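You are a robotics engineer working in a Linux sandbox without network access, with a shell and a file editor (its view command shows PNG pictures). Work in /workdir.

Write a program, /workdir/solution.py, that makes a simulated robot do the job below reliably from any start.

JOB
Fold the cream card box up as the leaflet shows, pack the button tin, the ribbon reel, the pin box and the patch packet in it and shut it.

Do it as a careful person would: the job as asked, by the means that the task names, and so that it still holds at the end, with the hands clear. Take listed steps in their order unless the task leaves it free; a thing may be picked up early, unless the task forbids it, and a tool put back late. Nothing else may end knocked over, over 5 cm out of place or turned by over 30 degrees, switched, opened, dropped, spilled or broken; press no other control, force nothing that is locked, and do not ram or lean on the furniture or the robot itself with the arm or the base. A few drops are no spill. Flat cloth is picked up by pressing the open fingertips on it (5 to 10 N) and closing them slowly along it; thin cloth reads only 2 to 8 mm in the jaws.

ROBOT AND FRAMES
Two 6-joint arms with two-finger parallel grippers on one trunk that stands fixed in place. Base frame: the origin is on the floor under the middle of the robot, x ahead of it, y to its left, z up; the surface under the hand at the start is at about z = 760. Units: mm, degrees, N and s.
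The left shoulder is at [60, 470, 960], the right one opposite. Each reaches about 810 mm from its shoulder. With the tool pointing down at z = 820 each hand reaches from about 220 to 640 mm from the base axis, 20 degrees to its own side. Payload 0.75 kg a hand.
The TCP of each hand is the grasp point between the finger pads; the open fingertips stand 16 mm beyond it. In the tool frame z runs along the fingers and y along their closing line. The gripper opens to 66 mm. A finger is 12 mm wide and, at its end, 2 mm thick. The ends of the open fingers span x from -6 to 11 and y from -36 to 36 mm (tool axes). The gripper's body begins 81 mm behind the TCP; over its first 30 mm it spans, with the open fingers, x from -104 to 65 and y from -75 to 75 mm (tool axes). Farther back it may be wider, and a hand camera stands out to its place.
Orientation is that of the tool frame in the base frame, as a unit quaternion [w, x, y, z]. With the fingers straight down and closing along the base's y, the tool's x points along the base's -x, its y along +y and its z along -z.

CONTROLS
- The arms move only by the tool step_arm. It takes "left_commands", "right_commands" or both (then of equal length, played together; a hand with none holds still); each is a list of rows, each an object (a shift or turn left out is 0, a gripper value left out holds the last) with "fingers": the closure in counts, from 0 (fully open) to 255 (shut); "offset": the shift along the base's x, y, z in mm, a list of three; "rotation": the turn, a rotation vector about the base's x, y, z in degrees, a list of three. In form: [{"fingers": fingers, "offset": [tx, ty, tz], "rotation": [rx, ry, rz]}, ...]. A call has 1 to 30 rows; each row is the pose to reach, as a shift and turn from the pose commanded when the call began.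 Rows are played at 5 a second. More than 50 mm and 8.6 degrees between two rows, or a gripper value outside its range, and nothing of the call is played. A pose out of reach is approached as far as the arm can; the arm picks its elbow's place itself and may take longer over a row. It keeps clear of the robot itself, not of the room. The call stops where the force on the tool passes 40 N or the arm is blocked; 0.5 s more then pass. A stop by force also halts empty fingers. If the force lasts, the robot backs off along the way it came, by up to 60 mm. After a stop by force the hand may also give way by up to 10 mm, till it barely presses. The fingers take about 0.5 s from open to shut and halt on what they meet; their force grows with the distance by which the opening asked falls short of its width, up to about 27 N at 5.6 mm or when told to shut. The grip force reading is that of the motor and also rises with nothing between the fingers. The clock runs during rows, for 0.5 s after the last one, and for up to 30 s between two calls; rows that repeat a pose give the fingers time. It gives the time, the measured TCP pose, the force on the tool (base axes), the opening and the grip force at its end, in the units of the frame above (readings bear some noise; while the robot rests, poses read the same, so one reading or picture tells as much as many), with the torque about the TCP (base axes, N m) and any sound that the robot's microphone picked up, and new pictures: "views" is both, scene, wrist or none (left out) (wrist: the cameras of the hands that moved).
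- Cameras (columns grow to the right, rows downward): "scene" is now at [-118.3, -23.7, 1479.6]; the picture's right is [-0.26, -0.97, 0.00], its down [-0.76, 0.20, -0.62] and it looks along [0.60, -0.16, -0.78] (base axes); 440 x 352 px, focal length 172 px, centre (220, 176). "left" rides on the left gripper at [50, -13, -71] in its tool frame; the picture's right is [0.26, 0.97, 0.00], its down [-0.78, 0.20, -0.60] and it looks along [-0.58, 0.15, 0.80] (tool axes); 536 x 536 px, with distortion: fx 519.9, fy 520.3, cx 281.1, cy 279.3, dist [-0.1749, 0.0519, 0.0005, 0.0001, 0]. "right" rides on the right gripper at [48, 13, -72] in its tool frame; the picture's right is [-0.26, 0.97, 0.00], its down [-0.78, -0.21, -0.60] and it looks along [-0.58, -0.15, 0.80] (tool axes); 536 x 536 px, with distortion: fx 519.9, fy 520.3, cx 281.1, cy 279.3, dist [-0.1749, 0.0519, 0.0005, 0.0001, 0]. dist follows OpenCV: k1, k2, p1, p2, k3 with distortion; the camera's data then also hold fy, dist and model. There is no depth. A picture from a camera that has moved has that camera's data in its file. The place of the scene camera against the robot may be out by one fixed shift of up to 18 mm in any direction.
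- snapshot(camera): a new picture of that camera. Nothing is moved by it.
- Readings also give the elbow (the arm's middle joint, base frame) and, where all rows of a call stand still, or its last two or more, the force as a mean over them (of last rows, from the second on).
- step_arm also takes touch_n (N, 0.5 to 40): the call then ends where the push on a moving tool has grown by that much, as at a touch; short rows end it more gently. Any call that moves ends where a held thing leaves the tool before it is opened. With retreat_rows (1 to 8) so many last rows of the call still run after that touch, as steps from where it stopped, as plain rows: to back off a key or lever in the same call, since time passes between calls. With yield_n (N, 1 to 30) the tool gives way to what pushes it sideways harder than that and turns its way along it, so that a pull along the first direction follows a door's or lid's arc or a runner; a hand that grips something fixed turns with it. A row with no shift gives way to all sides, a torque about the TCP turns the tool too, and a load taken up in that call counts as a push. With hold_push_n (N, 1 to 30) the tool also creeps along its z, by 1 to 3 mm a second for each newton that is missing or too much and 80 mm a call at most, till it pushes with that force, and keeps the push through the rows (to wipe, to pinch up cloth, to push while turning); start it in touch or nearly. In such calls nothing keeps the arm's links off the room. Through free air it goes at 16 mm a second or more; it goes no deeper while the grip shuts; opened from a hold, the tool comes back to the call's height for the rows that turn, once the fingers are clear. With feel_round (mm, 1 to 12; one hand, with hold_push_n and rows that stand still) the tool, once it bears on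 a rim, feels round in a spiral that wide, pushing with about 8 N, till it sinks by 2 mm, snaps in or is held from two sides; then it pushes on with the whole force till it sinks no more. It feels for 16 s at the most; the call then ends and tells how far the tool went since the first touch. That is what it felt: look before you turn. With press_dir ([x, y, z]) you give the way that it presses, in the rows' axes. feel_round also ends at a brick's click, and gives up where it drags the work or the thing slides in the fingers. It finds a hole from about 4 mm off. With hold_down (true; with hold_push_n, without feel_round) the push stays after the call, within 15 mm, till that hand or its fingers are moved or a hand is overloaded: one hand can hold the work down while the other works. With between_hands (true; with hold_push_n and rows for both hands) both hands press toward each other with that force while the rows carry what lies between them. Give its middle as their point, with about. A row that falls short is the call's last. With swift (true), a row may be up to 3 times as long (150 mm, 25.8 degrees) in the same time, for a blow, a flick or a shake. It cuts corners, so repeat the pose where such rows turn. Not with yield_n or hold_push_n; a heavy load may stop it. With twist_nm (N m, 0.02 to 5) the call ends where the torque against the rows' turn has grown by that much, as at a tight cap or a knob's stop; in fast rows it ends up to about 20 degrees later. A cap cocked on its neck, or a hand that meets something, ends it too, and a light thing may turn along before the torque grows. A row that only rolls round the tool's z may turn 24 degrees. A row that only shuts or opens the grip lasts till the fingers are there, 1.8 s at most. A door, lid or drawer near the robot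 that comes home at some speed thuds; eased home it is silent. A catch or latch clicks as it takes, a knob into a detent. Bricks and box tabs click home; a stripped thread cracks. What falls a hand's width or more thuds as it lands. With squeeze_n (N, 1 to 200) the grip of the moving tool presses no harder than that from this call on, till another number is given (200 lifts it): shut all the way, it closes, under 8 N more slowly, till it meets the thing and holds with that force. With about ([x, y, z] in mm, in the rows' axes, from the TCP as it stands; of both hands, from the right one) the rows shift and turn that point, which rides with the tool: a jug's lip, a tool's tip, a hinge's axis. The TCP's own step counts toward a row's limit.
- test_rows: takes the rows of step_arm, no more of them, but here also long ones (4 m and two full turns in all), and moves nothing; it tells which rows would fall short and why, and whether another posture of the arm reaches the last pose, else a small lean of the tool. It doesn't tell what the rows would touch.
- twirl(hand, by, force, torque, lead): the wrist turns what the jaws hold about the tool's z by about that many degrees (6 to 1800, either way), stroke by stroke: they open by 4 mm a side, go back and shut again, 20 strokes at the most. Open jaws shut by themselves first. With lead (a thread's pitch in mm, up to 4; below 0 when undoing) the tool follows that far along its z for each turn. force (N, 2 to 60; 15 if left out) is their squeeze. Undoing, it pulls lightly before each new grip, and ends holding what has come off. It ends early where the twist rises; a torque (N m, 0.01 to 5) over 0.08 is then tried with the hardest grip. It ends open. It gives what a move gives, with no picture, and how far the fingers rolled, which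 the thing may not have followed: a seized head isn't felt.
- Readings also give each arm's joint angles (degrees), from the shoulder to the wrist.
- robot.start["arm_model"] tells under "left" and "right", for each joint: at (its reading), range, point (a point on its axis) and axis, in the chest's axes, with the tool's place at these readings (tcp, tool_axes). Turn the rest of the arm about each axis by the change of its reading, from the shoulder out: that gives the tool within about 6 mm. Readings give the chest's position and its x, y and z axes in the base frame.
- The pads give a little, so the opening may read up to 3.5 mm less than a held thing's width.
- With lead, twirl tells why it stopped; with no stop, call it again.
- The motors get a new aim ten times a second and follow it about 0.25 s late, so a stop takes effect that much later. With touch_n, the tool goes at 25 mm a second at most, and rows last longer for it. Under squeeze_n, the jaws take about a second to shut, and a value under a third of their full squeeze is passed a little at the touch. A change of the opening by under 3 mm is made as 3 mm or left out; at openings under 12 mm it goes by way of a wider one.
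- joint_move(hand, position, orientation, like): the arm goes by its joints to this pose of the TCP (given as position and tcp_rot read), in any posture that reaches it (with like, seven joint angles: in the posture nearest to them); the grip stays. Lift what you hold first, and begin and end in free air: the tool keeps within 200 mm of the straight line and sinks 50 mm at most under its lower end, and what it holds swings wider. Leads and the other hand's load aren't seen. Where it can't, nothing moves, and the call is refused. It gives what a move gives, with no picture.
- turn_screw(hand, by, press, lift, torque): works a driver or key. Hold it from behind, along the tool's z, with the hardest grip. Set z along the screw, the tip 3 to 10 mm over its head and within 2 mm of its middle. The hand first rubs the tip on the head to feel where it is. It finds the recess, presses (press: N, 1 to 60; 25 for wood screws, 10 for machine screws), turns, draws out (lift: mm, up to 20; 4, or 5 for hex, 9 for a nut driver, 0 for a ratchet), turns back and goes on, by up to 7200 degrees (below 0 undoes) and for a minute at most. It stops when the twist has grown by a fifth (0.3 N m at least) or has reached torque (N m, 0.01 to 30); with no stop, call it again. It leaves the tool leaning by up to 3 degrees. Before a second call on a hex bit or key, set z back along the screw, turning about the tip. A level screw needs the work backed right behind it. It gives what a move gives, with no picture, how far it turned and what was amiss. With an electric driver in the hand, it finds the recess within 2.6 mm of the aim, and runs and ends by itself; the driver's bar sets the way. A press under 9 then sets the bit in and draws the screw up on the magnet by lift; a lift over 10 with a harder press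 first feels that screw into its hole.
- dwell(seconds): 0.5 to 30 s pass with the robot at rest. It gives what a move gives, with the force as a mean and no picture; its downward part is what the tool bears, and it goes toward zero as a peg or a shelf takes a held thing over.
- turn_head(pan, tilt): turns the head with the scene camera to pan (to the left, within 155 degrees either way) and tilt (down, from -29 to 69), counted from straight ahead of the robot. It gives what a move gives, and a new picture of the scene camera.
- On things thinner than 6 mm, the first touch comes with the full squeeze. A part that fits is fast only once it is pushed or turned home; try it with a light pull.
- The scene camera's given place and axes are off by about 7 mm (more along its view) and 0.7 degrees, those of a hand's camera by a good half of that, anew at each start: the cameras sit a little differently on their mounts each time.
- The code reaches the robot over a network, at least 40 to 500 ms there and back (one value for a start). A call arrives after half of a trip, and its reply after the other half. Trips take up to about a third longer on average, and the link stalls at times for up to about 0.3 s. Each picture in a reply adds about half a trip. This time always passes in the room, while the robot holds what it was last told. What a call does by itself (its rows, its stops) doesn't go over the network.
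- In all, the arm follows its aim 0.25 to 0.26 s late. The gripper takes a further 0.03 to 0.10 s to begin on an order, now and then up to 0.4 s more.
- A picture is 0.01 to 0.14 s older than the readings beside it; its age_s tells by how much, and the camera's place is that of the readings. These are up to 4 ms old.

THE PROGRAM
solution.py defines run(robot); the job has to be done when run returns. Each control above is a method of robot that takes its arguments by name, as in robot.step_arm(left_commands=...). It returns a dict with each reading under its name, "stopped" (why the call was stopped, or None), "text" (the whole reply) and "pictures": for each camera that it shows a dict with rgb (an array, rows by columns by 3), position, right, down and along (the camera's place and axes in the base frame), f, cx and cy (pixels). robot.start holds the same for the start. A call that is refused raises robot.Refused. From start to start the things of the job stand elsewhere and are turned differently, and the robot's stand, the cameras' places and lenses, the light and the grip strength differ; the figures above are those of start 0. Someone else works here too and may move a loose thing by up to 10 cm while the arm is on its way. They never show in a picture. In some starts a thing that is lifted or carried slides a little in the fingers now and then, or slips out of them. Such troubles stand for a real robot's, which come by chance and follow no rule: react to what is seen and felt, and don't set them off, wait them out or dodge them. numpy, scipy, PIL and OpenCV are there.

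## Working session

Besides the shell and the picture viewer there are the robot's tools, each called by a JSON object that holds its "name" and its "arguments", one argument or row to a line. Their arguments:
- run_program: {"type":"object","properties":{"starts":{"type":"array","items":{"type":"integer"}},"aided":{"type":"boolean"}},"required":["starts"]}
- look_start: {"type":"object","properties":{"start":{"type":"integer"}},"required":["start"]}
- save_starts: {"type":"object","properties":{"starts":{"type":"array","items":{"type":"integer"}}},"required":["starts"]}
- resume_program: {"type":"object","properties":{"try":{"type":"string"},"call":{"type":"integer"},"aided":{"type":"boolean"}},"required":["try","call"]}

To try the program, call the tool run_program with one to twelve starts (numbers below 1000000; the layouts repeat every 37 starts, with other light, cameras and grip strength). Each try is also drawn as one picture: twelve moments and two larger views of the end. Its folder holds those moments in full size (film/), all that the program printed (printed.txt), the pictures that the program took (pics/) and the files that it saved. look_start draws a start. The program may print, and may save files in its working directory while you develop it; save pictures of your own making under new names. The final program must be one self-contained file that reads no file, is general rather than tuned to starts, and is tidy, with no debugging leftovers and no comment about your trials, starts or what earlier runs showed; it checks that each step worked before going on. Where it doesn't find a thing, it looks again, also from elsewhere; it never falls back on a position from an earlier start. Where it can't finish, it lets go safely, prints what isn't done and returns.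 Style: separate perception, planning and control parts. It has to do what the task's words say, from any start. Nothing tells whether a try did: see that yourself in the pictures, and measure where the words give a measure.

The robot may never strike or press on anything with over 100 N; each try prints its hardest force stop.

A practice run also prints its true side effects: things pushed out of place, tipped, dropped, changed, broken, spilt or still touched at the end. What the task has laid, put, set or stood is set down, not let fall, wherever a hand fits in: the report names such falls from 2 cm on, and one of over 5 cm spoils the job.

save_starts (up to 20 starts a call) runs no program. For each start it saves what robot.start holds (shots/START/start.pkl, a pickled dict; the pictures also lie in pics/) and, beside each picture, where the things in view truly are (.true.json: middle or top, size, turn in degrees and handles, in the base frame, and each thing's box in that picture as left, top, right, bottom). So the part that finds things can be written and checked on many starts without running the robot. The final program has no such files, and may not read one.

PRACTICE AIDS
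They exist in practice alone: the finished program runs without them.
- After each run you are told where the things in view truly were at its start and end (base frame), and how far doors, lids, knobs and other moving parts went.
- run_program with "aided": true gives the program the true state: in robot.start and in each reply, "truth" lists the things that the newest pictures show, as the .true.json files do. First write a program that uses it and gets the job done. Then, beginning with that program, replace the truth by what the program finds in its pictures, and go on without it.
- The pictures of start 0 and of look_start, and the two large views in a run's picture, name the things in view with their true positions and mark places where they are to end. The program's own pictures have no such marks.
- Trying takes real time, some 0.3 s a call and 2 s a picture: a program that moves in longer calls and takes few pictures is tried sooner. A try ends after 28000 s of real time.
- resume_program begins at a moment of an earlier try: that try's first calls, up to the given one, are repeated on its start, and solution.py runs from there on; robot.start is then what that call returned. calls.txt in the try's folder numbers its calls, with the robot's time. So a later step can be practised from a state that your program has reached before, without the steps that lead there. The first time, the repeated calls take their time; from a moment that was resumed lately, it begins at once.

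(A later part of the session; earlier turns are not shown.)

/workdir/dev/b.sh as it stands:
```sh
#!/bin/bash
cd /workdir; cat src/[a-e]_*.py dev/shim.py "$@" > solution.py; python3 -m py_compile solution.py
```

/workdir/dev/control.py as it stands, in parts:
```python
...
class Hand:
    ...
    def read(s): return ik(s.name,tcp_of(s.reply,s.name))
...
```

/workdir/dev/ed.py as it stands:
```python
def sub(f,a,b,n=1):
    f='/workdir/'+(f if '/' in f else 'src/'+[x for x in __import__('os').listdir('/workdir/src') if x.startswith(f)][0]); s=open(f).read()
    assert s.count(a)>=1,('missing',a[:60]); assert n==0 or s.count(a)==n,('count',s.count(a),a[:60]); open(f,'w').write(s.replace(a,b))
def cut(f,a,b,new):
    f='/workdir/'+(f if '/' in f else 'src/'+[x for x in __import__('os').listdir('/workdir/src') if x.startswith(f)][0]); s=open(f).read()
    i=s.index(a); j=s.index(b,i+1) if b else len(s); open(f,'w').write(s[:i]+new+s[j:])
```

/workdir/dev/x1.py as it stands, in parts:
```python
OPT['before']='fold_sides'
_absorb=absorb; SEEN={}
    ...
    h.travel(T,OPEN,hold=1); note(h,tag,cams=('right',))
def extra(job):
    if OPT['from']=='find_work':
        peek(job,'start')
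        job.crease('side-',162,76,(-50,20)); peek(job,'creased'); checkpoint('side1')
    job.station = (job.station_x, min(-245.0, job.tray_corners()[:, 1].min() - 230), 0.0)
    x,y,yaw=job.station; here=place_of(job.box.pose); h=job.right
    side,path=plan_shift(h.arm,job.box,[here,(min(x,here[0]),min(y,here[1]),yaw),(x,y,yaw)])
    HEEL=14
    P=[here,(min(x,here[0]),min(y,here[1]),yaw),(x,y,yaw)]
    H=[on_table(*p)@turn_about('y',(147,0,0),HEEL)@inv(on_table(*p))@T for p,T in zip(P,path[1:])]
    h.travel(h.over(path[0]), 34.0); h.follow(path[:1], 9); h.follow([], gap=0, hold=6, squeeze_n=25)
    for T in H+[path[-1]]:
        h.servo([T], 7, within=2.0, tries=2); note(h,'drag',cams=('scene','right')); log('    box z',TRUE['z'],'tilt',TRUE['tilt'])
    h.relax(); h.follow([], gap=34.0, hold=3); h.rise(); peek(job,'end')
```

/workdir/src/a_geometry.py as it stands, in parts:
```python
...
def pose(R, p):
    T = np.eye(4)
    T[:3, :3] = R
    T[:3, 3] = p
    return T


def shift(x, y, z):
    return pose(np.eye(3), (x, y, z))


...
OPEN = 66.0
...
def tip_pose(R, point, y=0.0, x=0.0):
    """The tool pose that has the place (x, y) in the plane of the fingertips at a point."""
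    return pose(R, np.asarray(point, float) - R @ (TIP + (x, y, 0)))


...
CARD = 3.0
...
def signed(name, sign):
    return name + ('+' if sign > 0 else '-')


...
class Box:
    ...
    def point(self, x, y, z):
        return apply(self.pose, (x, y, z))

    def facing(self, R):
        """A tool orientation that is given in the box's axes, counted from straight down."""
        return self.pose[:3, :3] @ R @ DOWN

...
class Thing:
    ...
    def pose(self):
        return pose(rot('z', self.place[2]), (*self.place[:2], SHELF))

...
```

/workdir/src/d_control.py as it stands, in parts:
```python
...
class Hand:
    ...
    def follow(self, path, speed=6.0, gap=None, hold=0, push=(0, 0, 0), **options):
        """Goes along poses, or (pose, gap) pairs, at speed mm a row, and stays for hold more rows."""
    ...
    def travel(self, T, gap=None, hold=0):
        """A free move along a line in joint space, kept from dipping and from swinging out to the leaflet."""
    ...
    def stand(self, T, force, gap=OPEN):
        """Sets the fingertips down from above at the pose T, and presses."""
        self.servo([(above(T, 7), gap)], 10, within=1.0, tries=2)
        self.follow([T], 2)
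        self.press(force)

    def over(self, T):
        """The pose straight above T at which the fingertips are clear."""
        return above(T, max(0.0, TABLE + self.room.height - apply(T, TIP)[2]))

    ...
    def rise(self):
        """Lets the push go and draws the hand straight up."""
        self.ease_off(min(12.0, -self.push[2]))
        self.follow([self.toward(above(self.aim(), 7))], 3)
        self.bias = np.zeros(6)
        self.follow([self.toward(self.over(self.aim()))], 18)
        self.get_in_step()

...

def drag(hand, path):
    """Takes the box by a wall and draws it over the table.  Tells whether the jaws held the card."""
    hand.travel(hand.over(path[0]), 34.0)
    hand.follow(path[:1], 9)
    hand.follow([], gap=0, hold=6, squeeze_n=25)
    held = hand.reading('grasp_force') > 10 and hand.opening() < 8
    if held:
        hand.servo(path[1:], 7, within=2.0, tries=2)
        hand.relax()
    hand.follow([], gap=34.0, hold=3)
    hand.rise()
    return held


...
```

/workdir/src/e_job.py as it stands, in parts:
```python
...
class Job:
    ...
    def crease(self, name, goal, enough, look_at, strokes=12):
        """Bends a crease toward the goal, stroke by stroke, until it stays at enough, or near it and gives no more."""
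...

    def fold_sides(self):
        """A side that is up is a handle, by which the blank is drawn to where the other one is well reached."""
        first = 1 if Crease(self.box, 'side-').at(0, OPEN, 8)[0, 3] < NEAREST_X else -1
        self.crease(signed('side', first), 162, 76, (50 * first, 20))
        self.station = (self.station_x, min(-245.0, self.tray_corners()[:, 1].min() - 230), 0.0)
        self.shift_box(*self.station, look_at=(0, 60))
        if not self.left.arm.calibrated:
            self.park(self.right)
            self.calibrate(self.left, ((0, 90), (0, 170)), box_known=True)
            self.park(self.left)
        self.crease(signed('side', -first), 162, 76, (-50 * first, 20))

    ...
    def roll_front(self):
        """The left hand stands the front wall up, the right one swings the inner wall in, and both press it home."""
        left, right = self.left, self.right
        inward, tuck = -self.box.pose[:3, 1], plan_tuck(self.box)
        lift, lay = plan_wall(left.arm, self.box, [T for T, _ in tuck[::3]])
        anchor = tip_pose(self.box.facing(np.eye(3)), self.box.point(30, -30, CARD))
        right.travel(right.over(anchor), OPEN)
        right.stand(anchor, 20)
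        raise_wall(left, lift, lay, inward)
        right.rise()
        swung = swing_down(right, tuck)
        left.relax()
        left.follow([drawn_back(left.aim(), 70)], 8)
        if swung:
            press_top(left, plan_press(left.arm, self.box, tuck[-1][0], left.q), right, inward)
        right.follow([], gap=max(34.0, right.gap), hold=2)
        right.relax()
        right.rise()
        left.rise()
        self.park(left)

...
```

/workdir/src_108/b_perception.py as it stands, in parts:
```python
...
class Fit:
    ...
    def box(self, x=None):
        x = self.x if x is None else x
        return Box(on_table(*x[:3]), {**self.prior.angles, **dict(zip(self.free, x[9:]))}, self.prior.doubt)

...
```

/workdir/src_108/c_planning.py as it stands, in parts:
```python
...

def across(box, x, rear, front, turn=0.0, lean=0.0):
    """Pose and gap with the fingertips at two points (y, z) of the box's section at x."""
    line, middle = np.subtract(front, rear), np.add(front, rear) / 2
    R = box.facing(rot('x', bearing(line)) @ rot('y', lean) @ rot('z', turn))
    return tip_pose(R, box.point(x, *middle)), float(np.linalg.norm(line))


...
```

View /workdir/v/a.png

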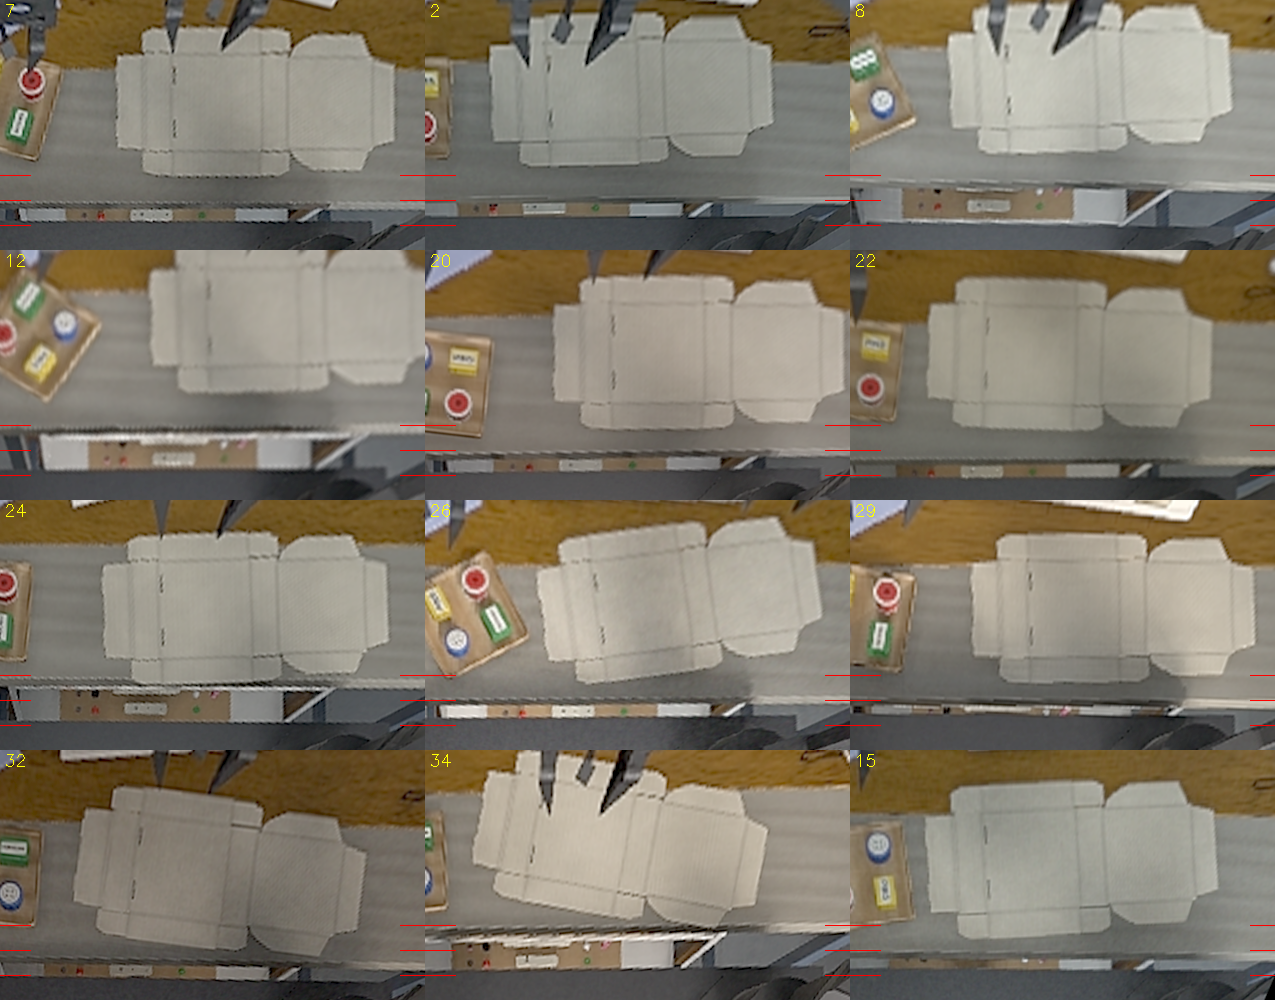

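```bash
cd /workdir/dev; cat > p2.py <<'EOF'
from ed import *
sub('c','''def across(box, x, rear''','''def on_floor(box, x, y):
    """The pose in which the fingertips stand on the box's floor."""
    return tip_pose(box.facing(np.eye(3)), box.point(x, y, CARD))


def across(box, x, rear''')
sub('e',"anchor = tip_pose(self.box.facing(np.eye(3)), self.box.point(30, -30, CARD))","anchor = on_floor(self.box, 30, -30)")
sub('d','''def drag(hand, path):''','''def slide(hand, start, end):
    """Presses the fingertips on the flat blank and draws it over the table."""
    hand.travel(hand.over(start), OPEN)
    hand.stand(start, 14)
    hand.follow([end], 4, hold=2, push=hand.push)
    hand.rise()


def drag(hand, path):''')
sub('e','''    def fold_sides(self):
''','''    def draw_near(self):
        """Creasing the near side works the blank toward what lies behind it, so it is first drawn the other way."""
        way = min(35.0, self.box.pose[0, 3] - self.station_x)
        if way > 10:
            start = on_floor(self.box, 0, -50)
            slide(self.right, start, shift(-way, 0, 0) @ start)
            self.box.pose = shift(-0.8 * way, 0, 0) @ self.box.pose

    def fold_sides(self):
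''')
sub('e','''        self.crease(signed('side', first), 162''','''        if first < 0 and self.station is None:
            self.draw_near()
        self.crease(signed('side', first), 162''')
EOF
python3 p2.py; cd ..; python3 - <<'EOF'
s=open('/workdir/dev/x1.py').read()
s=s[:s.index('def extra')].replace("'fold_sides'","'fold_ears'")
open('/workdir/dev/x1.py','w').write(s)
EOF
dev/b.sh dev/x1.py
```

```text
(no output)
```

{"name": "run_program", "arguments": {
  "starts": [7,24,34,13,30],
  "aided": true
}}

```text
start 7: the program ran to its end; ended at 504 s after 281 calls; force stops 1, the hardest at 40 N; side effects: none; picture: runs/113_start7/film.png
truly, at the start (base frame, mm): cream card box middle [445.0, -350.0, 762.0], turned 180.0 degrees; button tin middle [412.0, 126.0, 774.0], turned -17.0 degrees; cream card box inside top [445.0, -352.0, 763.0], turned 180.0 degrees; ribbon reel middle [470.0, 18.0, 774.0], turned -17.0 degrees; pin box middle [495.0, 101.0, 773.0], turned -17.0 degrees; patch packet middle [387.0, 43.0, 774.0], turned -17.0 degrees; wooden tray middle [441.0, 72.0, 766.0], turned -17.0 degrees; cream card box right front ear middle [323.0, -233.0, 761.0], turned to 0.0 degrees (shut 90.0, open 0.0); cream card box front wall middle [445.0, -233.0, 761.0], turned to 0.0 degrees (shut 90.0, open 0.0); cream card box wall top middle [445.0, -204.0, 761.0], turned to -0.0 degrees (shut 90.0, open 0.0); cream card box inner wall middle [445.0, -176.0, 761.0], turned to -0.0 degrees (shut 90.0, open 0.0); cream card box right side middle [323.0, -350.0, 762.0], turned to 0.0 degrees (shut 90.0, open 0.0); cream card box left front ear middle [567.0, -233.0, 762.0], turned to 0.0 degrees (shut 90.0, open 0.0);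 cream card box right back ear middle [323.0, -467.0, 762.0], turned to -0.0 degrees (shut 90.0, open 0.0); cream card box left side middle [567.0, -350.0, 762.0], turned to 0.0 degrees (shut 90.0, open 0.0); blue shorts middle [369.0, 341.0, 791.0], its own corners (two of the hem, then the upper outer ends) [[320.0, 357.0, 761.0], [362.0, 241.0, 761.0], [403.0, 290.0, 761.0], [400.0, 335.0, 761.0]], the middle of its top edge [462.0, 371.0, 765.0], 26% lying open
truly, at the end (base frame, mm): cream card box middle [402.0, -272.0, 762.0], turned -180.0 degrees; button tin middle [412.0, 126.0, 774.0], turned -17.0 degrees; cream card box inside top [402.0, -274.0, 763.0], turned -180.0 degrees; ribbon reel middle [470.0, 18.0, 774.0], turned -17.0 degrees; pin box middle [495.0, 101.0, 773.0], turned -17.0 degrees; patch packet middle [387.0, 43.0, 774.0], turned -17.0 degrees; blue shorts middle [369.0, 341.0, 791.0], its own corners (two of the hem, then the upper outer ends) [[320.0, 357.0, 761.0], [362.0, 241.0, 761.0], [403.0, 290.0, 761.0], [400.0, 335.0, 761.0]], the middle of its top edge [462.0, 371.0, 765.0], 26% lying open; cream card box lid middle [403.0, -502.0, 761.0], turned to 0.0 degrees (shut 90.0, open 0.0); cream card box right lid wing middle [291.0, -505.0, 762.0], turned to 0.1 degrees (shut 90.0, open 0.0); cream card box right back ear middle [299.0, -389.0, 786.0], turned to -7.0 degrees (shut 90.0, open 0.0); cream card box lid flap middle [403.0, -609.0, 762.0], turned to 0.0 degrees (shut 90.0, open 0.0); cream card box back wall middle [402.0, -390.0, 761.0], turned to -0.0 degrees (shut 90.0, open 0.0); cream card box left lid wing middle [515.0, -504.0, 762.0], turned to 0.1 degrees (shut 90.0, open 0.0); cream card box left back ear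 middle [506.0, -388.0, 786.0], turned to -6.1 degrees (shut 90.0, open 0.0); red t-shirt middle [586.0, 350.0, 792.0], its own corners (two of the hem, then the upper outer ends) [[507.0, 346.0, 761.0], [579.0, 354.0, 761.0], [635.0, 252.0, 761.0], [531.0, 427.0, 761.0]], the middle of its top edge [670.0, 328.0, 765.0], 20% lying open; cream card box right side middle [302.0, -273.0, 787.0], turned to 82.4 degrees (shut 90.0, open 0.0)
truly, parts that move: cream card box right front ear turns from 90 (shut) to 0 (open) degrees: 0 at the start, -22 to 0 on the way, -6.8 at the end; cream card box front wall turns from 90 (shut) to 0 (open) degrees: 0 at the start, 0 to 0.4 on the way, 0.1 at the end; cream card box wall top turns from 90 (shut) to 0 (open) degrees: -0 at the start, -0 to -0 on the way, -0 at the end; cream card box inner wall turns from 90 (shut) to 0 (open) degrees: -0 at the start, -0 to -0 on the way, -0 at the end; cream card box right side turns from 90 (shut) to 0 (open) degrees: 0 at the start, 0 to 146.3 on the way, 82.4 at the end; cream card box left front ear turns from 90 (shut) to 0 (open) degrees: 0 at the start, -20.4 to 0.5 on the way, -6.1 at the end; cream card box right back ear turns from 90 (shut) to 0 (open) degrees: -0 at the start, -22.2 to -0 on the way, -7 at the end; cream card box left side turns from 90 (shut) to 0 (open) degrees: 0 at the start, 0 to 143.7 on the way, 79.9 at the end

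start 24: the program ran to its end; ended at 580 s after 282 calls; force stops 0; side effects: none; picture: runs/113_start24/film.png
truly, at the start (base frame, mm): cream card box middle [434.0, -304.0, 761.0], turned -178.0 degrees; button tin middle [385.0, 181.0, 774.0], turned -4.0 degrees; cream card box inside top [434.0, -306.0, 763.0], turned -178.0 degrees; ribbon reel middle [465.0, 90.0, 774.0], turned -4.0 degrees; pin box middle [471.0, 176.0, 773.0], turned -4.0 degrees; patch packet middle [379.0, 95.0, 774.0], turned -4.0 degrees; wooden tray middle [425.0, 136.0, 766.0], turned -4.0 degrees; cream card box right front ear middle [308.0, -191.0, 761.0], turned to 0.0 degrees (shut 90.0, open 0.0); cream card box wall top middle [429.0, -158.0, 761.0], turned to -0.0 degrees (shut 90.0, open 0.0); cream card box front wall middle [430.0, -187.0, 761.0], turned to -0.0 degrees (shut 90.0, open 0.0); cream card box inner wall middle [428.0, -130.0, 761.0], turned to 0.0 degrees (shut 90.0, open 0.0); cream card box right side middle [312.0, -308.0, 761.0], turned to 0.0 degrees (shut 90.0, open 0.0); blue shorts middle [419.0, 391.0, 791.0], its own corners (two of the hem, then the upper outer ends) [[370.0, 407.0, 761.0], [412.0, 291.0, 761.0], [453.0, 340.0, 761.0], [450.0, 385.0, 761.0]], the middle of its top edge [512.0, 421.0, 765.0], 26% lying open; cream card box left front ear middle [552.0, -182.0, 761.0], turned to -0.0 degrees (shut 90.0, open 0.0); cream card box right back ear middle [316.0, -425.0, 761.0], turned to 0.0 degrees (shut 90.0, open 0.0); cream card box left side middle [556.0, -300.0, 761.0], turned to 0.0 degrees (shut 90.0, open 0.0)
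truly, at the end (base frame, mm): cream card box middle [397.0, -259.0, 762.0], turned 178.0 degrees; button tin middle [385.0, 181.0, 774.0], turned -4.0 degrees; cream card box inside top [397.0, -261.0, 763.0], turned 178.0 degrees; ribbon reel middle [465.0, 90.0, 774.0], turned -4.0 degrees; pin box middle [471.0, 176.0, 773.0], turned -4.0 degrees; patch packet middle [379.0, 95.0, 774.0], turned -4.0 degrees; blue shorts middle [419.0, 391.0, 791.0], its own corners (two of the hem, then the upper outer ends) [[370.0, 407.0, 761.0], [412.0, 291.0, 761.0], [453.0, 340.0, 761.0], [450.0, 385.0, 761.0]], the middle of its top edge [512.0, 421.0, 765.0], 26% lying open; cream card box lid middle [391.0, -488.0, 761.0], turned to 0.0 degrees (shut 90.0, open 0.0); cream card box lid flap middle [387.0, -596.0, 762.0], turned to 0.0 degrees (shut 90.0, open 0.0); cream card box right lid wing middle [279.0, -488.0, 762.0], turned to 0.0 degrees (shut 90.0, open 0.0); cream card box right back ear middle [289.0, -372.0, 786.0], turned to -12.0 degrees (shut 90.0, open 0.0); cream card box back wall middle [394.0, -376.0, 761.0], turned to -0.0 degrees (shut 90.0, open 0.0); cream card box left lid wing middle [502.0, -495.0, 762.0], turned to 0.0 degrees (shut 90.0, open 0.0); cream card box left back ear middle [497.0, -379.0, 786.0], turned to -5.6 degrees (shut 90.0, open 0.0); wooden tray middle [425.0, 136.0, 766.0], turned -4.0 degrees; cream card box right side middle [298.0, -256.0, 787.0], turned to 84.6 degrees (shut 90.0, open 0.0)
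truly, parts that move: cream card box right front ear turns from 90 (shut) to 0 (open) degrees: 0 at the start, -31.1 to 0 on the way, -12 at the end; cream card box wall top turns from 90 (shut) to 0 (open) degrees: -0 at the start, -0 to -0 on the way, 0 at the end; cream card box front wall turns from 90 (shut) to 0 (open) degrees: -0 at the start, -0 to 0.2 on the way, 0.1 at the end; cream card box inner wall turns from 90 (shut) to 0 (open) degrees: 0 at the start, 0 to 0 on the way, 0 at the end; cream card box right side turns from 90 (shut) to 0 (open) degrees: 0 at the start, -0.1 to 147.8 on the way, 84.6 at the end; cream card box left front ear turns from 90 (shut) to 0 (open) degrees: -0 at the start, -22.9 to 0.1 on the way, -5.7 at the end; cream card box right back ear turns from 90 (shut) to 0 (open) degrees: 0 at the start, -31.1 to 0.2 on the way, -12 at the end; cream card box left side turns from 90 (shut) to 0 (open) degrees: 0 at the start, 0 to 144.6 on the way, 80.7 at the end

start 34: the program ran to its end; ended at 552 s after 268 calls; force stops 0; side effects: none; picture: runs/113_start34/film.png
truly, at the start (base frame, mm): cream card box middle [474.0, -204.0, 761.0], turned 169.0 degrees; button tin middle [378.0, 110.0, 774.0], turned 91.0 degrees; cream card box inside top [474.0, -205.0, 763.0], turned 169.0 degrees; ribbon reel middle [462.0, 198.0, 774.0], turned 91.0 degrees; pin box middle [376.0, 196.0, 773.0], turned 91.0 degrees; patch packet middle [464.0, 112.0, 774.0], turned 91.0 degrees; cream card box right side middle [354.0, -181.0, 761.0], turned to 0.0 degrees (shut 90.0, open 0.0); cream card box right front ear middle [377.0, -65.0, 761.0], turned to -0.0 degrees (shut 90.0, open 0.0); cream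 card box right back ear middle [333.0, -295.0, 761.0], turned to 0.0 degrees (shut 90.0, open 0.0); cream card box front wall middle [497.0, -89.0, 761.0], turned to -0.0 degrees (shut 90.0, open 0.0); cream card box wall top middle [502.0, -60.0, 761.0], turned to -0.0 degrees (shut 90.0, open 0.0); wooden tray middle [420.0, 154.0, 766.0], turned 91.0 degrees; cream card box inner wall middle [507.0, -32.0, 761.0], turned to -0.0 degrees (shut 90.0, open 0.0); cream card box back wall middle [452.0, -319.0, 761.0], turned to -0.0 degrees (shut 90.0, open 0.0); cream card box right lid wing middle [321.0, -411.0, 761.0], turned to 0.0 degrees (shut 90.0, open 0.0); cream card box left side middle [594.0, -227.0, 761.0], turned to -0.0 degrees (shut 90.0, open 0.0)
truly, at the end (base frame, mm): cream card box middle [406.0, -247.0, 762.0], turned -180.0 degrees; button tin middle [378.0, 110.0, 774.0], turned 91.0 degrees; cream card box inside top [406.0, -249.0, 763.0], turned -180.0 degrees; ribbon reel middle [462.0, 198.0, 774.0], turned 91.0 degrees; pin box middle [376.0, 196.0, 773.0], turned 91.0 degrees; patch packet middle [464.0, 112.0, 774.0], turned 91.0 degrees; cream card box right lid wing middle [294.0, -480.0, 762.0], turned to 0.3 degrees (shut 90.0, open 0.0); cream card box lid middle [406.0, -477.0, 762.0], turned to -0.0 degrees (shut 90.0, open 0.0); cream card box lid flap middle [407.0, -584.0, 762.0], turned to 0.0 degrees (shut 90.0, open 0.0); cream card box right back ear middle [290.0, -357.0, 787.0], turned to -41.6 degrees (shut 90.0, open 0.0); blue shorts middle [419.0, 491.0, 791.0], its own corners (two of the hem, then the upper outer ends) [[370.0, 507.0, 761.0], [412.0, 392.0, 761.0], [453.0, 440.0, 761.0], [450.0, 485.0, 761.0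]], the middle of its top edge [512.0, 521.0, 765.0], 26% lying open; cream card box back wall middle [406.0, -365.0, 762.0], turned to 0.0 degrees (shut 90.0, open 0.0); cream card box left lid wing middle [518.0, -480.0, 762.0], turned to 0.0 degrees (shut 90.0, open 0.0); cream card box left back ear middle [508.0, -364.0, 786.0], turned to 0.1 degrees (shut 90.0, open 0.0); wooden tray middle [420.0, 154.0, 766.0], turned 91.0 degrees; cream card box right side middle [309.0, -248.0, 787.0], turned to 89.5 degrees (shut 90.0, open 0.0)
truly, parts that move: cream card box right side turns from 90 (shut) to 0 (open) degrees: 0 at the start, 0 to 161.5 on the way, 89.5 at the end; cream card box right front ear turns from 90 (shut) to 0 (open) degrees: -0 at the start, -78.9 to -0 on the way, -41.4 at the end; cream card box right back ear turns from 90 (shut) to 0 (open) degrees: 0 at the start, -78.9 to 0 on the way, -41.6 at the end; cream card box front wall turns from 90 (shut) to 0 (open) degrees: -0 at the start, -0 to 0.2 on the way, 0 at the end; cream card box wall top turns from 90 (shut) to 0 (open) degrees: -0 at the start, -0 to -0 on the way, -0 at the end; cream card box inner wall turns from 90 (shut) to 0 (open) degrees: -0 at the start, -0 to -0 on the way, 0 at the end; cream card box back wall turns from 90 (shut) to 0 (open) degrees: -0 at the start, -0.1 to 0.2 on the way, 0 at the end; cream card box right lid wing turns from 90 (shut) to 0 (open) degrees: 0 at the start, 0 to 0.3 on the way, 0.3 at the end

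start 13: the program ran to its end; ended at 547 s after 277 calls; force stops 0; side effects: none; picture: runs/113_start13/film.png
truly, at the start (base frame, mm): cream card box middle [461.0, -402.0, 761.0], turned -170.0 degrees; button tin middle [469.0, -26.0, 774.0], turned 169.0 degrees; cream card box inside top [461.0, -403.0, 763.0], turned -170.0 degrees; ribbon reel middle [402.0, 75.0, 774.0], turned 169.0 degrees; pin box middle [385.0, -9.0, 773.0], turned 169.0 degrees; patch packet middle [486.0, 58.0, 774.0], turned 169.0 degrees; wooden tray middle [435.0, 25.0, 766.0], turned 169.0 degrees; cream card box front wall middle [441.0, -286.0, 761.0], turned to -0.0 degrees (shut 90.0, open 0.0); cream card box wall top middle [436.0, -258.0, 761.0], turned to 0.0 degrees (shut 90.0, open 0.0); cream card box right side middle [341.0, -423.0, 761.0], turned to 0.0 degrees (shut 90.0, open 0.0); cream card box inner wall middle [431.0, -230.0, 761.0], turned to 0.0 degrees (shut 90.0, open 0.0); cream card box right front ear middle [321.0, -307.0, 761.0], turned to 0.0 degrees (shut 90.0, open 0.0); cream card box left side middle [581.0, -381.0, 761.0], turned to -0.0 degrees (shut 90.0, open 0.0); blue shorts middle [419.0, 291.0, 791.0], its own corners (two of the hem, then the upper outer ends) [[370.0, 307.0, 761.0], [412.0, 191.0, 761.0], [453.0, 240.0, 761.0], [450.0, 285.0, 761.0]], the middle of its top edge [512.0, 321.0, 765.0], 26% lying open; cream card box left front ear middle [561.0, -265.0, 761.0], turned to -0.0 degrees (shut 90.0, open 0.0); cream card box back wall middle [481.0, -517.0, 761.0], turned to -0.0 degrees (shut 90.0, open 0.0)
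truly, at the end (base frame, mm): cream card box middle [397.0, -328.0, 762.0], turned -180.0 degrees; button tin middle [469.0, -26.0, 774.0], turned 169.0 degrees; cream card box inside top [397.0, -330.0, 763.0], turned -180.0 degrees; ribbon reel middle [402.0, 75.0, 774.0], turned 169.0 degrees; pin box middle [385.0, -9.0, 773.0], turned 169.0 degrees; patch packet middle [486.0, 58.0, 774.0], turned 169.0 degrees; cream card box right back ear middle [294.0, -445.0, 786.0], turned to -9.9 degrees (shut 90.0, open 0.0); blue shorts middle [419.0, 291.0, 791.0], its own corners (two of the hem, then the upper outer ends) [[370.0, 307.0, 761.0], [412.0, 191.0, 761.0], [453.0, 240.0, 761.0], [450.0, 285.0, 761.0]], the middle of its top edge [512.0, 321.0, 765.0], 26% lying open; cream card box lid middle [398.0, -557.0, 761.0], turned to -0.0 degrees (shut 90.0, open 0.0); cream card box right lid wing middle [286.0, -561.0, 762.0], turned to 0.0 degrees (shut 90.0, open 0.0); cream card box back wall middle [398.0, -445.0, 762.0], turned to 0.0 degrees (shut 90.0, open 0.0); cream card box left back ear middle [500.0, -445.0, 786.0], turned to -0.7 degrees (shut 90.0, open 0.0); cream card box right side middle [298.0, -328.0, 787.0], turned to 84.2 degrees (shut 90.0, open 0.0); cream card box lid flap middle [398.0, -665.0, 762.0], turned to 0.0 degrees (shut 90.0, open 0.0); cream card box left lid wing middle [510.0, -560.0, 762.0], turned to 0.2 degrees (shut 90.0, open 0.0); cream card box left side middle [499.0, -328.0, 787.0], turned to 77.9 degrees (shut 90.0, open 0.0)
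truly, parts that move: cream card box front wall turns from 90 (shut) to 0 (open) degrees: -0 at the start, -0 to 0.2 on the way, 0 at the end; cream card box wall top turns from 90 (shut) to 0 (open) degrees: 0 at the start, 0 to 0 on the way, 0 at the end; cream card box right side turns from 90 (shut) to 0 (open) degrees: 0 at the start, 0 to 148 on the way, 84.2 at the end; cream card box inner wall turns from 90 (shut) to 0 (open) degrees: 0 at the start, 0 to 0 on the way, 0 at the end; cream card box right front ear turns from 90 (shut) to 0 (open) degrees: 0 at the start, -27.2 to 0 on the way, -9.7 at the end; cream card box left side turns from 90 (shut) to 0 (open) degrees: -0 at the start, -0 to 140.1 on the way, 77.9 at the end; cream card box left front ear turns from 90 (shut) to 0 (open) degrees: -0 at the start, -11.7 to 0.1 on the way, -0.8 at the end; cream card box back wall turns from 90 (shut) to 0 (open) degrees: -0 at the start, -0.5 to 0.1 on the way, 0 at the end

start 30: the program ran to its end; ended at 501 s after 264 calls; force stops 0; side effects: none; picture: runs/113_start30/film.png
truly, at the start (base frame, mm): cream card box middle [459.0, -405.0, 761.0], turned 173.0 degrees; button tin middle [427.0, -22.0, 774.0], turned 103.0 degrees; cream card box inside top [459.0, -407.0, 763.0], turned 173.0 degrees; ribbon reel middle [492.0, 81.0, 774.0], turned 103.0 degrees; pin box middle [408.0, 62.0, 773.0], turned 103.0 degrees; patch packet middle [511.0, -2.0, 774.0], turned 103.0 degrees; wooden tray middle [459.0, 30.0, 766.0], turned 103.0 degrees; cream card box right front ear middle [352.0, -274.0, 761.0], turned to -0.0 degrees (shut 90.0, open 0.0); cream card box front wall middle [473.0, -288.0, 761.0],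 turned to -0.0 degrees (shut 90.0, open 0.0); cream card box right side middle [338.0, -390.0, 761.0], turned to 0.0 degrees (shut 90.0, open 0.0); cream card box wall top middle [476.0, -260.0, 761.0], turned to -0.0 degrees (shut 90.0, open 0.0); cream card box inner wall middle [480.0, -232.0, 761.0], turned to -0.0 degrees (shut 90.0, open 0.0); blue shorts middle [419.0, 291.0, 791.0], its own corners (two of the hem, then the upper outer ends) [[370.0, 307.0, 761.0], [412.0, 192.0, 761.0], [453.0, 240.0, 761.0], [450.0, 285.0, 761.0]], the middle of its top edge [512.0, 321.0, 765.0], 26% lying open; cream card box right back ear middle [324.0, -506.0, 761.0], turned to 0.0 degrees (shut 90.0, open 0.0); cream card box left front ear middle [594.0, -303.0, 761.0], turned to -0.0 degrees (shut 90.0, open 0.0); cream card box back wall middle [445.0, -521.0, 761.0], turned to -0.0 degrees (shut 90.0, open 0.0)
truly, at the end (base frame, mm): cream card box middle [402.0, -314.0, 762.0], turned 180.0 degrees; button tin middle [427.0, -22.0, 774.0], turned 103.0 degrees; cream card box inside top [402.0, -316.0, 763.0], turned 180.0 degrees; ribbon reel middle [492.0, 81.0, 774.0], turned 103.0 degrees; pin box middle [408.0, 62.0, 773.0], turned 103.0 degrees; patch packet middle [511.0, -2.0, 774.0], turned 103.0 degrees; blue shorts middle [419.0, 291.0, 791.0], its own corners (two of the hem, then the upper outer ends) [[370.0, 307.0, 761.0], [412.0, 192.0, 761.0], [453.0, 240.0, 761.0], [450.0, 285.0, 761.0]], the middle of its top edge [512.0, 321.0, 765.0], 26% lying open; cream card box right back ear middle [289.0, -425.0, 787.0], turned to -32.0 degrees (shut 90.0, open 0.0); cream card box right lid wing middle [288.0, -546.0, 762.0], turned to 0.1 degrees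 (shut 90.0, open 0.0); cream card box lid middle [400.0, -543.0, 761.0], turned to 0.0 degrees (shut 90.0, open 0.0); cream card box back wall middle [401.0, -431.0, 761.0], turned to -0.0 degrees (shut 90.0, open 0.0); cream card box lid flap middle [399.0, -651.0, 762.0], turned to 0.0 degrees (shut 90.0, open 0.0); cream card box left back ear middle [503.0, -431.0, 786.0], turned to 0.1 degrees (shut 90.0, open 0.0); cream card box right side middle [305.0, -313.0, 787.0], turned to 89.4 degrees (shut 90.0, open 0.0); cream card box left lid wing middle [512.0, -547.0, 762.0], turned to 0.2 degrees (shut 90.0, open 0.0); cream card box left side middle [504.0, -315.0, 787.0], turned to 77.7 degrees (shut 90.0, open 0.0)
truly, parts that move: cream card box right front ear turns from 90 (shut) to 0 (open) degrees: -0 at the start, -68.4 to -0 on the way, -31.8 at the end; cream card box front wall turns from 90 (shut) to 0 (open) degrees: -0 at the start, -0 to 0.4 on the way, 0 at the end; cream card box right side turns from 90 (shut) to 0 (open) degrees: 0 at the start, 0 to 158 on the way, 89.4 at the end; cream card box wall top turns from 90 (shut) to 0 (open) degrees: -0 at the start, -0 to 0.1 on the way, 0.1 at the end; cream card box inner wall turns from 90 (shut) to 0 (open) degrees: -0 at the start, -0 to 0.1 on the way, 0.1 at the end; cream card box right back ear turns from 90 (shut) to 0 (open) degrees: 0 at the start, -68.4 to 0 on the way, -32 at the end; cream card box left front ear turns from 90 (shut) to 0 (open) degrees: -0 at the start, -10.6 to 0.2 on the way, 0.1 at the end; cream card box back wall turns from 90 (shut) to 0 (open) degrees: -0 at the start, -0.2 to -0 on the way, -0 at the end
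```

```bash
cd /workdir; for s in 7 24 34 30; do echo == $s; sed -n '/CK find_work/,/cal left/p' runs/113_start$s/log.txt | cut -c1-150; done; grep TRUE runs/113_start7/log.txt | cut -c1-120 | tail -3; grep -h "CK fold_sides" runs/105_start34/log.txt runs/099_start30/log.txt runs/104_start24/log.txt runs/10[45]*/log.txt| cut -c1-100 | head -30; grep "slide" runs/113_start7/trace.txt | cut -c1-140
```

```text
== 7
CK find_work 74.5 be+=2
 t95 r v11 [404 -350 -0] [-10 1 -0] 1.00/141 
  bend 0->50 d8 lean 0 [-2.3 7.2]
 t141 r v12 [411 -352 -1] [-9 -1 0] 0.99/201 s-=20(-0 1.0)
  bend 19->74 d13 lean 0 [13.0]
 t172 r v13 [411 -351 -1] [-10 -0 -1] 0.81/280 s-=36(-1 0.9)
  bend 36->151 d19 lean 0 
 t201 r v14 [416 -352 -1] [-10 -1 -1] 0.71/246 s-=75(+0 0.7)
  bend 75->162 d45 lean 0 
 t243 r v16(x2) [421 -353 -1] [-10 -3 -1] 0.90/286 s-=83(-0 0.8)
 t262 r v17 [397 -274 -1] [-10 -2 -1] 0.79/208 
 t304 cal left [-1.2 0.3 0.3 2.7 -1.0 -2.3 -0.3 -0.0 -0.2 7.3 -3.2 -7.9] [-9.7 -1.6 -0.6]
== 24
CK find_work 75.5 
 t98 r v11 [395 -292 3] [-10 11 1] 0.90/133 
  bend 0->15 d8 lean 0 [-3.1 7.4]
 t135 r v12 [399 -292 3] [-10 11 1] 0.95/156 s-=7(+1 1.0)
  bend 7->52 d8 lean 0 [-3.1 4.6]
 t176 r v13 [406 -291 2] [-9 10 1] 0.91/239 s-=26(-0 0.9)
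  bend 25->80 d14 lean 0 [14.5]
 t210 r v14 [409 -290 2] [-10 10 1] 0.81/290 s-=40(-1 0.9)
  bend 39->149 d21 lean 0 
 t246 r v15 [416 -289 2] [-9 10 1] 0.71/244 s-=74(-0 0.7)
  bend 74->162 d44 lean 0 
 t284 r v16 [425 -288 2] [-9 10 2] 0.85/252 s-=85(-0 0.7)
 t302 r v17 [387 -247 -0] [-11 10 1] 0.83/190 
 t341 cal left [0.2 0.8 -0.1 1.6 1.2 -0.5 -0.1 -0.0 -0.1 1.6 -2.1 -6.3] [-11.3 9.9 0.6]
== 34
CK find_work 70.8 
 t94 r v11 [446 -209 -11] [-1 -1 0] 1.00/139 
  bend 0->15 d8 lean 0 [-2.3 7.2]
 t139 r v12 [450 -209 -11] [-0 -1 -0] 0.99/152 s-=9(+0 1.0)
  bend 9->59 d9 lean 0 [-2.7 8.6]
 t182 r v13 [455 -208 -12] [-0 -1 0] 0.94/185 s-=28(-1 0.9)
  bend 26->81 d15 lean 0 [14.3]
 t223 r v14 [470 -211 -13] [-0 -1 0] 0.83/219 s-=36(-1 0.8)
  bend 34->149 d18 lean 0 
 t257 r v15 [477 -209 -13] [1 1 -1] 0.73/236 s-=72(-2 0.7)
  bend 71->162 d41 lean 0 
 t310 r v17(x2) [482 -213 -12] [1 -2 -0] 0.93/270 s-=93(+0 0.9)
 t330 r v18 [409 -243 0] [-1 -0 -1] 0.88/172 
 t369 cal left [-1.1 0.6 0.1 2.0 -1.2 -3.7 -0.3 0.0 0.0 -2.7 4.8 -1.9] [-1.1 -0.4 -0.5]
== 30
CK find_work 65.8 
 t86 r v11 [433 -407 -7] [4 -2 -0] 0.88/149 
  bend 0->15 d8 lean 0 [-3.1 6.5]
 t126 r v12 [444 -408 -8] [3 -1 -0] 0.99/166 s-=11(-0 1.0)
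  bend 11->61 d9 lean 0 [-3.1 10.4]
 t165 r v13 [453 -410 -9] [3 -1 0] 0.97/210 s-=29(-1 1.0)
  bend 28->88 d15 lean 0 [16.0]
 t199 r v14 [463 -414 -10] [3 -2 0] 0.93/220 s-=34(-1 0.9)
  bend 33->148 d18 lean 0 
 t230 r v15 [466 -412 -10] [2 1 -0] 0.69/236 s-=74(-0 0.7)
  bend 74->162 d44 lean 0 
 t268 r v16 [477 -414 -10] [4 -1 -0] 0.84/238 s-=90(+0 0.7)
 t288 r v17 [409 -311 -0] [4 -0 -0] 0.94/162 
 t328 cal left [-0.4 -0.4 -0.0 1.1 1.4 -0.0 -0.2 -0.0 -0.1 4.0 2.1 3.0] [3.6 -0.3 -0.2]
   TRUE sewing thread {'centre': [602.0, -635.0, 760.0], 'corners': [[644.0, -784.0, 760.0], [603.0, -502.0, 760.0], [58
   TRUE threaded needle {'centre': [596.0, -490.0, 760.0], 'size': [1.0, 1.0, 44.0], 'yaw': -153.0, 'tilt': 90, 'foot_to
CK fold_sides 525.1 s-=89 fe-=-36 be-=-36 s+=81 be+=-3 fe+=-3
CK fold_sides 548.2 fe-=-30 s-=88 be-=-30 s+=78 w-=1
CK fold_sides 428.4 s-=76 s+=79 fe+=-1 be+=-1
CK fold_sides 453.8 fe-=-1 s-=77 be-=-1 fe+=-2 s+=79 be+=-2
CK fold_sides 601.5 s-=90 fe-=-42 be-=-42 s+=94 fe+=-41 be+=-41
CK fold_sides 439.0 fe-=-36 s-=89 be-=-37 s+=77
CK fold_sides 457.1 fe-=-32 s-=89 fe+=-4 s+=81 be-=-32 be+=-3
CK fold_sides 437.8 s+=77 s-=84 fe-=-9 be-=-9
CK fold_sides 483.6 fe-=-1 s-=77 be-=-1 fe+=-7 be+=-7 s+=82
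CK fold_sides 517.7 s-=78 fe+=-3 s+=79 be+=-3
CK fold_sides 548.2 fe-=-30 s-=88 be-=-30 s+=78 w-=1
CK fold_sides 521.8 be-=-12 s-=84 be+=-1 s+=80 fe-=-12 fe+=-1
CK fold_sides 442.0 s-=81 be-=-7 fe-=-7 fe+=-12 s+=85 be+=-13
CK fold_sides 489.3 fe-=-8 s-=84 fe+=-8 be-=-8 s+=78 be+=-8
CK fold_sides 464.3 fe-=-28 s-=86 be-=-28 fe+=-2 s+=80 be+=-2
CK fold_sides 640.8 be-=-8 s-=83 be+=-13 s+=85 fe-=-7 fe+=-13
CK fold_sides 475.9 fe-=-1 s-=77 be-=-1 s+=79
CK fold_sides 562.4 s-=85 fe-=-10 be-=-10 s+=84 fe+=-13 be+=-13
CK fold_sides 461.8 fe-=-1 s-=77 s+=78 be-=-1
CK fold_sides 525.7 fe-=-29 s-=85 fe+=-29 s+=89 be-=-29 be+=-29
CK fold_sides 595.3 s-=77 fe-=-1 be-=-1 s+=89 fe+=-37 be+=-37
CK fold_sides 525.1 s-=89 fe-=-36 be-=-36 s+=81 be+=-3 fe+=-3
CK fold_sides 481.9 fe+=-33 fe-=-31 s+=91 s-=88 be+=-33 be-=-32
CK fold_sides 602.1 fe-=-7 s-=84 s+=80 be-=-7
CK fold_sides 511.8 s-=79 s+=78
28 t79 fold_sides/draw_near/slide/travel r[1 -84 90][1 -18 90] e[1 -1 2] F[4 0 -0] g66/0 B[9 2 0] 
29 t81 slide/stand/servo/servo r[1 -85 9][1 -19 9] e[1 -2 -1] F[1 -1 2] g66/0 B[9 2 0] 
30 t82 slide/stand/servo/servo r[-0 -83 8][-0 -17 8] e[-0 -0 -2] F[2 1 -0] g66/0 B[9 2 0] 
31 t83 slide/stand/servo/servo r[-2 -83 8][-2 -17 7] e[-2 0 -2] F[1 0 0] g66/0 B[9 2 0] 
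32 t84 fold_sides/draw_near/slide/stand r[-1 -82 5][-1 -17 5] e[-1 0 2] F[1 1 1] g66/0 B[9 2 0] 
33 t86 draw_near/slide/stand/press r[-2 -83 2][-3 -17 2] e[-2 0 -1] F[2 -0 9] g66/0 B[9 2 0] 
34 t86 draw_near/slide/stand/press r[-2 -83 2][-3 -17 2] e[-2 0 -1] F[2 -0 12] g66/0 B[9 2 0] 
35 t89 do/fold_sides/draw_near/slide r[-34 -83 2][-35 -17 2] e[0 0 -1] F[6 -1 8] g66/0 B[-21 1 0] 
36 t90 draw_near/slide/rise/ease_off r[-36 -83 2][-36 -17 2] e[-1 -0 -1] F[4 -1 7] g66/0 B[-22 1 0] 
37 t91 fold_sides/draw_near/slide/rise r[-39 -81 11][-39 -15 11] e[-4 2 1] F[2 -0 -2] g66/0 B[-22 1 0] 
38 t93 fold_sides/draw_near/slide/rise r[-37 -83 87][-37 -17 87] e[-2 0 -1] F[0 1 -2] g66/0 B[-22 1 0] 
```

```bash
cd /workdir; cat src/[a-e]_*.py > solution.py; cp solution.py dev/plain_114.py; python3 -m py_compile solution.py; awk 'length>120' solution.py; python3 -m pyflakes solution.py 2>&1 | head; diff dev/plain_108.py solution.py; head -30 solution.py
```

```text
python3.13: No module named pyflakes
286a287,288
> JAMMED = {'top': 30.0, 'inner': 120.0}  # the front wall stands, but its tabs have missed their slots
> SPRUNG = {'side+': 82.0, 'side-': 82.0, 'front ear+': 80.0, 'front ear-': 80.0, 'inner': 80.0}
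1133a1136,1140
> def on_floor(box, x, y):
>     """The pose in which the fingertips stand on the box's floor."""
>     return tip_pose(box.facing(np.eye(3)), box.point(x, y, CARD))
> 
> 
1379c1386
<         self.clicks = 0
---
>         self.clicks = 0  # heard since the front wall last lay open
1690a1698,1705
> def slide(hand, start, end):
>     """Presses the fingertips on the flat blank and draws it over the table."""
>     hand.travel(hand.over(start), OPEN)
>     hand.stand(start, 14)
>     hand.follow([end], 4, hold=2, push=hand.push)
>     hand.rise()
> 
> 
1716a1732
>     """Swings the inner wall down into the box.  Tells whether its way was free."""
1719,1720c1735,1739
<     for step in path[1:]:
<         hand.servo([step], within=2.5, limit=24, tries=2, squeeze_n=20)
---
>     for T, gap in path[1:]:
>         hand.servo([(T, gap)], within=2.5, limit=24, tries=2, squeeze_n=20)
>         if hand.now()[2, 3] > T[2, 3] + 19:
>             return False
>     return True
1724,1730c1743
<     """Presses on the top of the front wall while the other hand's jaws work the tabs over their slots.
< 
<     Tells whether they were heard to click.
<     """
<     clicks = presser.link.clicks
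<     presser.relax()
<     presser.follow([drawn_back(presser.aim(), 70)], 8)
---
>     """Presses on the top of the front wall while the other hand's jaws work the tabs over their slots."""
1736c1749
<         if presser.link.clicks >= clicks + 2:
---
>         if presser.link.clicks >= 2:
1740,1744d1752
<     holder.follow([], gap=34.0, hold=2)
<     holder.relax()
<     holder.rise()
<     presser.rise()
<     return presser.link.clicks > clicks
1990a1999,2006
>     def draw_near(self):
>         """Creasing the near side works the blank toward what lies behind it, so it is first drawn the other way."""
>         way = min(35.0, self.box.pose[0, 3] - self.station_x)
>         if way > 10:
>             start = on_floor(self.box, 0, -50)
>             slide(self.right, start, shift(-way, 0, 0) @ start)
>             self.box.pose = shift(-0.8 * way, 0, 0) @ self.box.pose
> 
1993a2010,2011
>         if first < 0 and self.station is None:
>             self.draw_near()
2022a2041,2067
>     def roll_front(self):
>         """The left hand stands the front wall up, the right one swings the inner wall in, and both press it home."""
>         left, right = self.left, self.right
>         inward, tuck = -self.box.pose[:3, 1], plan_tuck(self.box)
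>         lift, lay = plan_wall(left.arm, self.box, [T for T, _ in tuck[::3]])
>         anchor = on_floor(self.box, 30, -30)
>         right.travel(right.over(anchor), OPEN)
>         right.stand(anchor, 20)
>         raise_wall(left, lift, lay, inward)
>         right.rise()
>         swung = swing_down(right, tuck)
>         left.relax()
>         left.follow([drawn_back(left.aim(), 70)], 8)
>         if swung:
>             press_top(left, plan_press(left.arm, self.box, tuck[-1][0], left.q), right, inward)
>         right.follow([], gap=max(34.0, right.gap), hold=2)
>         right.relax()
>         right.rise()
>         left.rise()
>         self.park(left)
> 
>     def tucked(self):
>         """Whether the tabs were heard to click home, and the wall has stood since."""
>         if self.box.angles['front'] <= 78:
>             self.link.clicks = 0
>         return self.link.clicks > 0
> 
2025,2026c2070,2071
<         for _ in range(3):
<             if self.box.angles['front'] > 78:
---
>         for _ in range(4):
>             if self.tucked():
2036,2050c2081,2086
<             inward, tuck = -self.box.pose[:3, 1], plan_tuck(self.box)
<             lift, lay = plan_wall(self.left.arm, self.box, [T for T, _ in tuck[::3]])
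<             anchor = tip_pose(self.box.facing(np.eye(3)), self.box.point(30, -30, CARD))
<             self.right.travel(self.right.over(anchor), OPEN)
<             self.right.stand(anchor, 20)
<             raise_wall(self.left, lift, lay, inward)
<             self.right.rise()
<             swing_down(self.right, tuck)
<             clicked = press_top(self.left, plan_press(self.left.arm, self.box, tuck[-1][0], self.left.q),
<                                 self.right, inward)
<             self.park(self.left)
<             sprung = self.box.but({'side+': 82, 'side-': 82, 'front ear+': 80, 'front ear-': 80, 'inner': 80}, 6.0)
<             sprung.expect('front', 40, 15.0)
<             self.box, mistrust = self.box.but(TUCKED), 0.0 if clicked else 0.12
<             self.survey(self.right, 0, 40, or_else=[sprung],
---
>             self.roll_front()
>             sprung = [self.box.but(SPRUNG, 6.0).but({'top': top}, 3.0).but({'front': 40}, 15.0) for top in (1, 25)]
>             self.box, mistrust = self.box.but(TUCKED), 0.0
>             if not self.link.clicks:
>                 self.box, mistrust = self.box.but(TUCKED, 4.0).but(JAMMED, 12.0), 0.08
>             self.survey(self.right, 0, 40, or_else=sprung,
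2052c2088
<         if self.box.angles['front'] <= 78:
---
>         if not self.tucked():
"""Folds the cream card box up, packs the four things from the tray in it and shuts it.

The file has five parts: geometry and models, perception, planning, control, and the job itself.
Poses are 4 x 4 matrices in the base frame; lengths are in mm, angles in degrees, forces in N.
"""
import itertools
import re

import cv2
import numpy as np
from scipy.optimize import least_squares
from scipy.spatial.transform import Rotation

TABLE = 760.0


class Unfinished(Exception):
    """A step of the job could not be brought about."""


SETBACKS = (Unfinished, ValueError)  # a fit that has no solution raises the latter


# ======================================================================================
# Geometry
# ======================================================================================

def unit(v):
    v = np.asarray(v, float)
    return v / np.linalg.norm(v)
```

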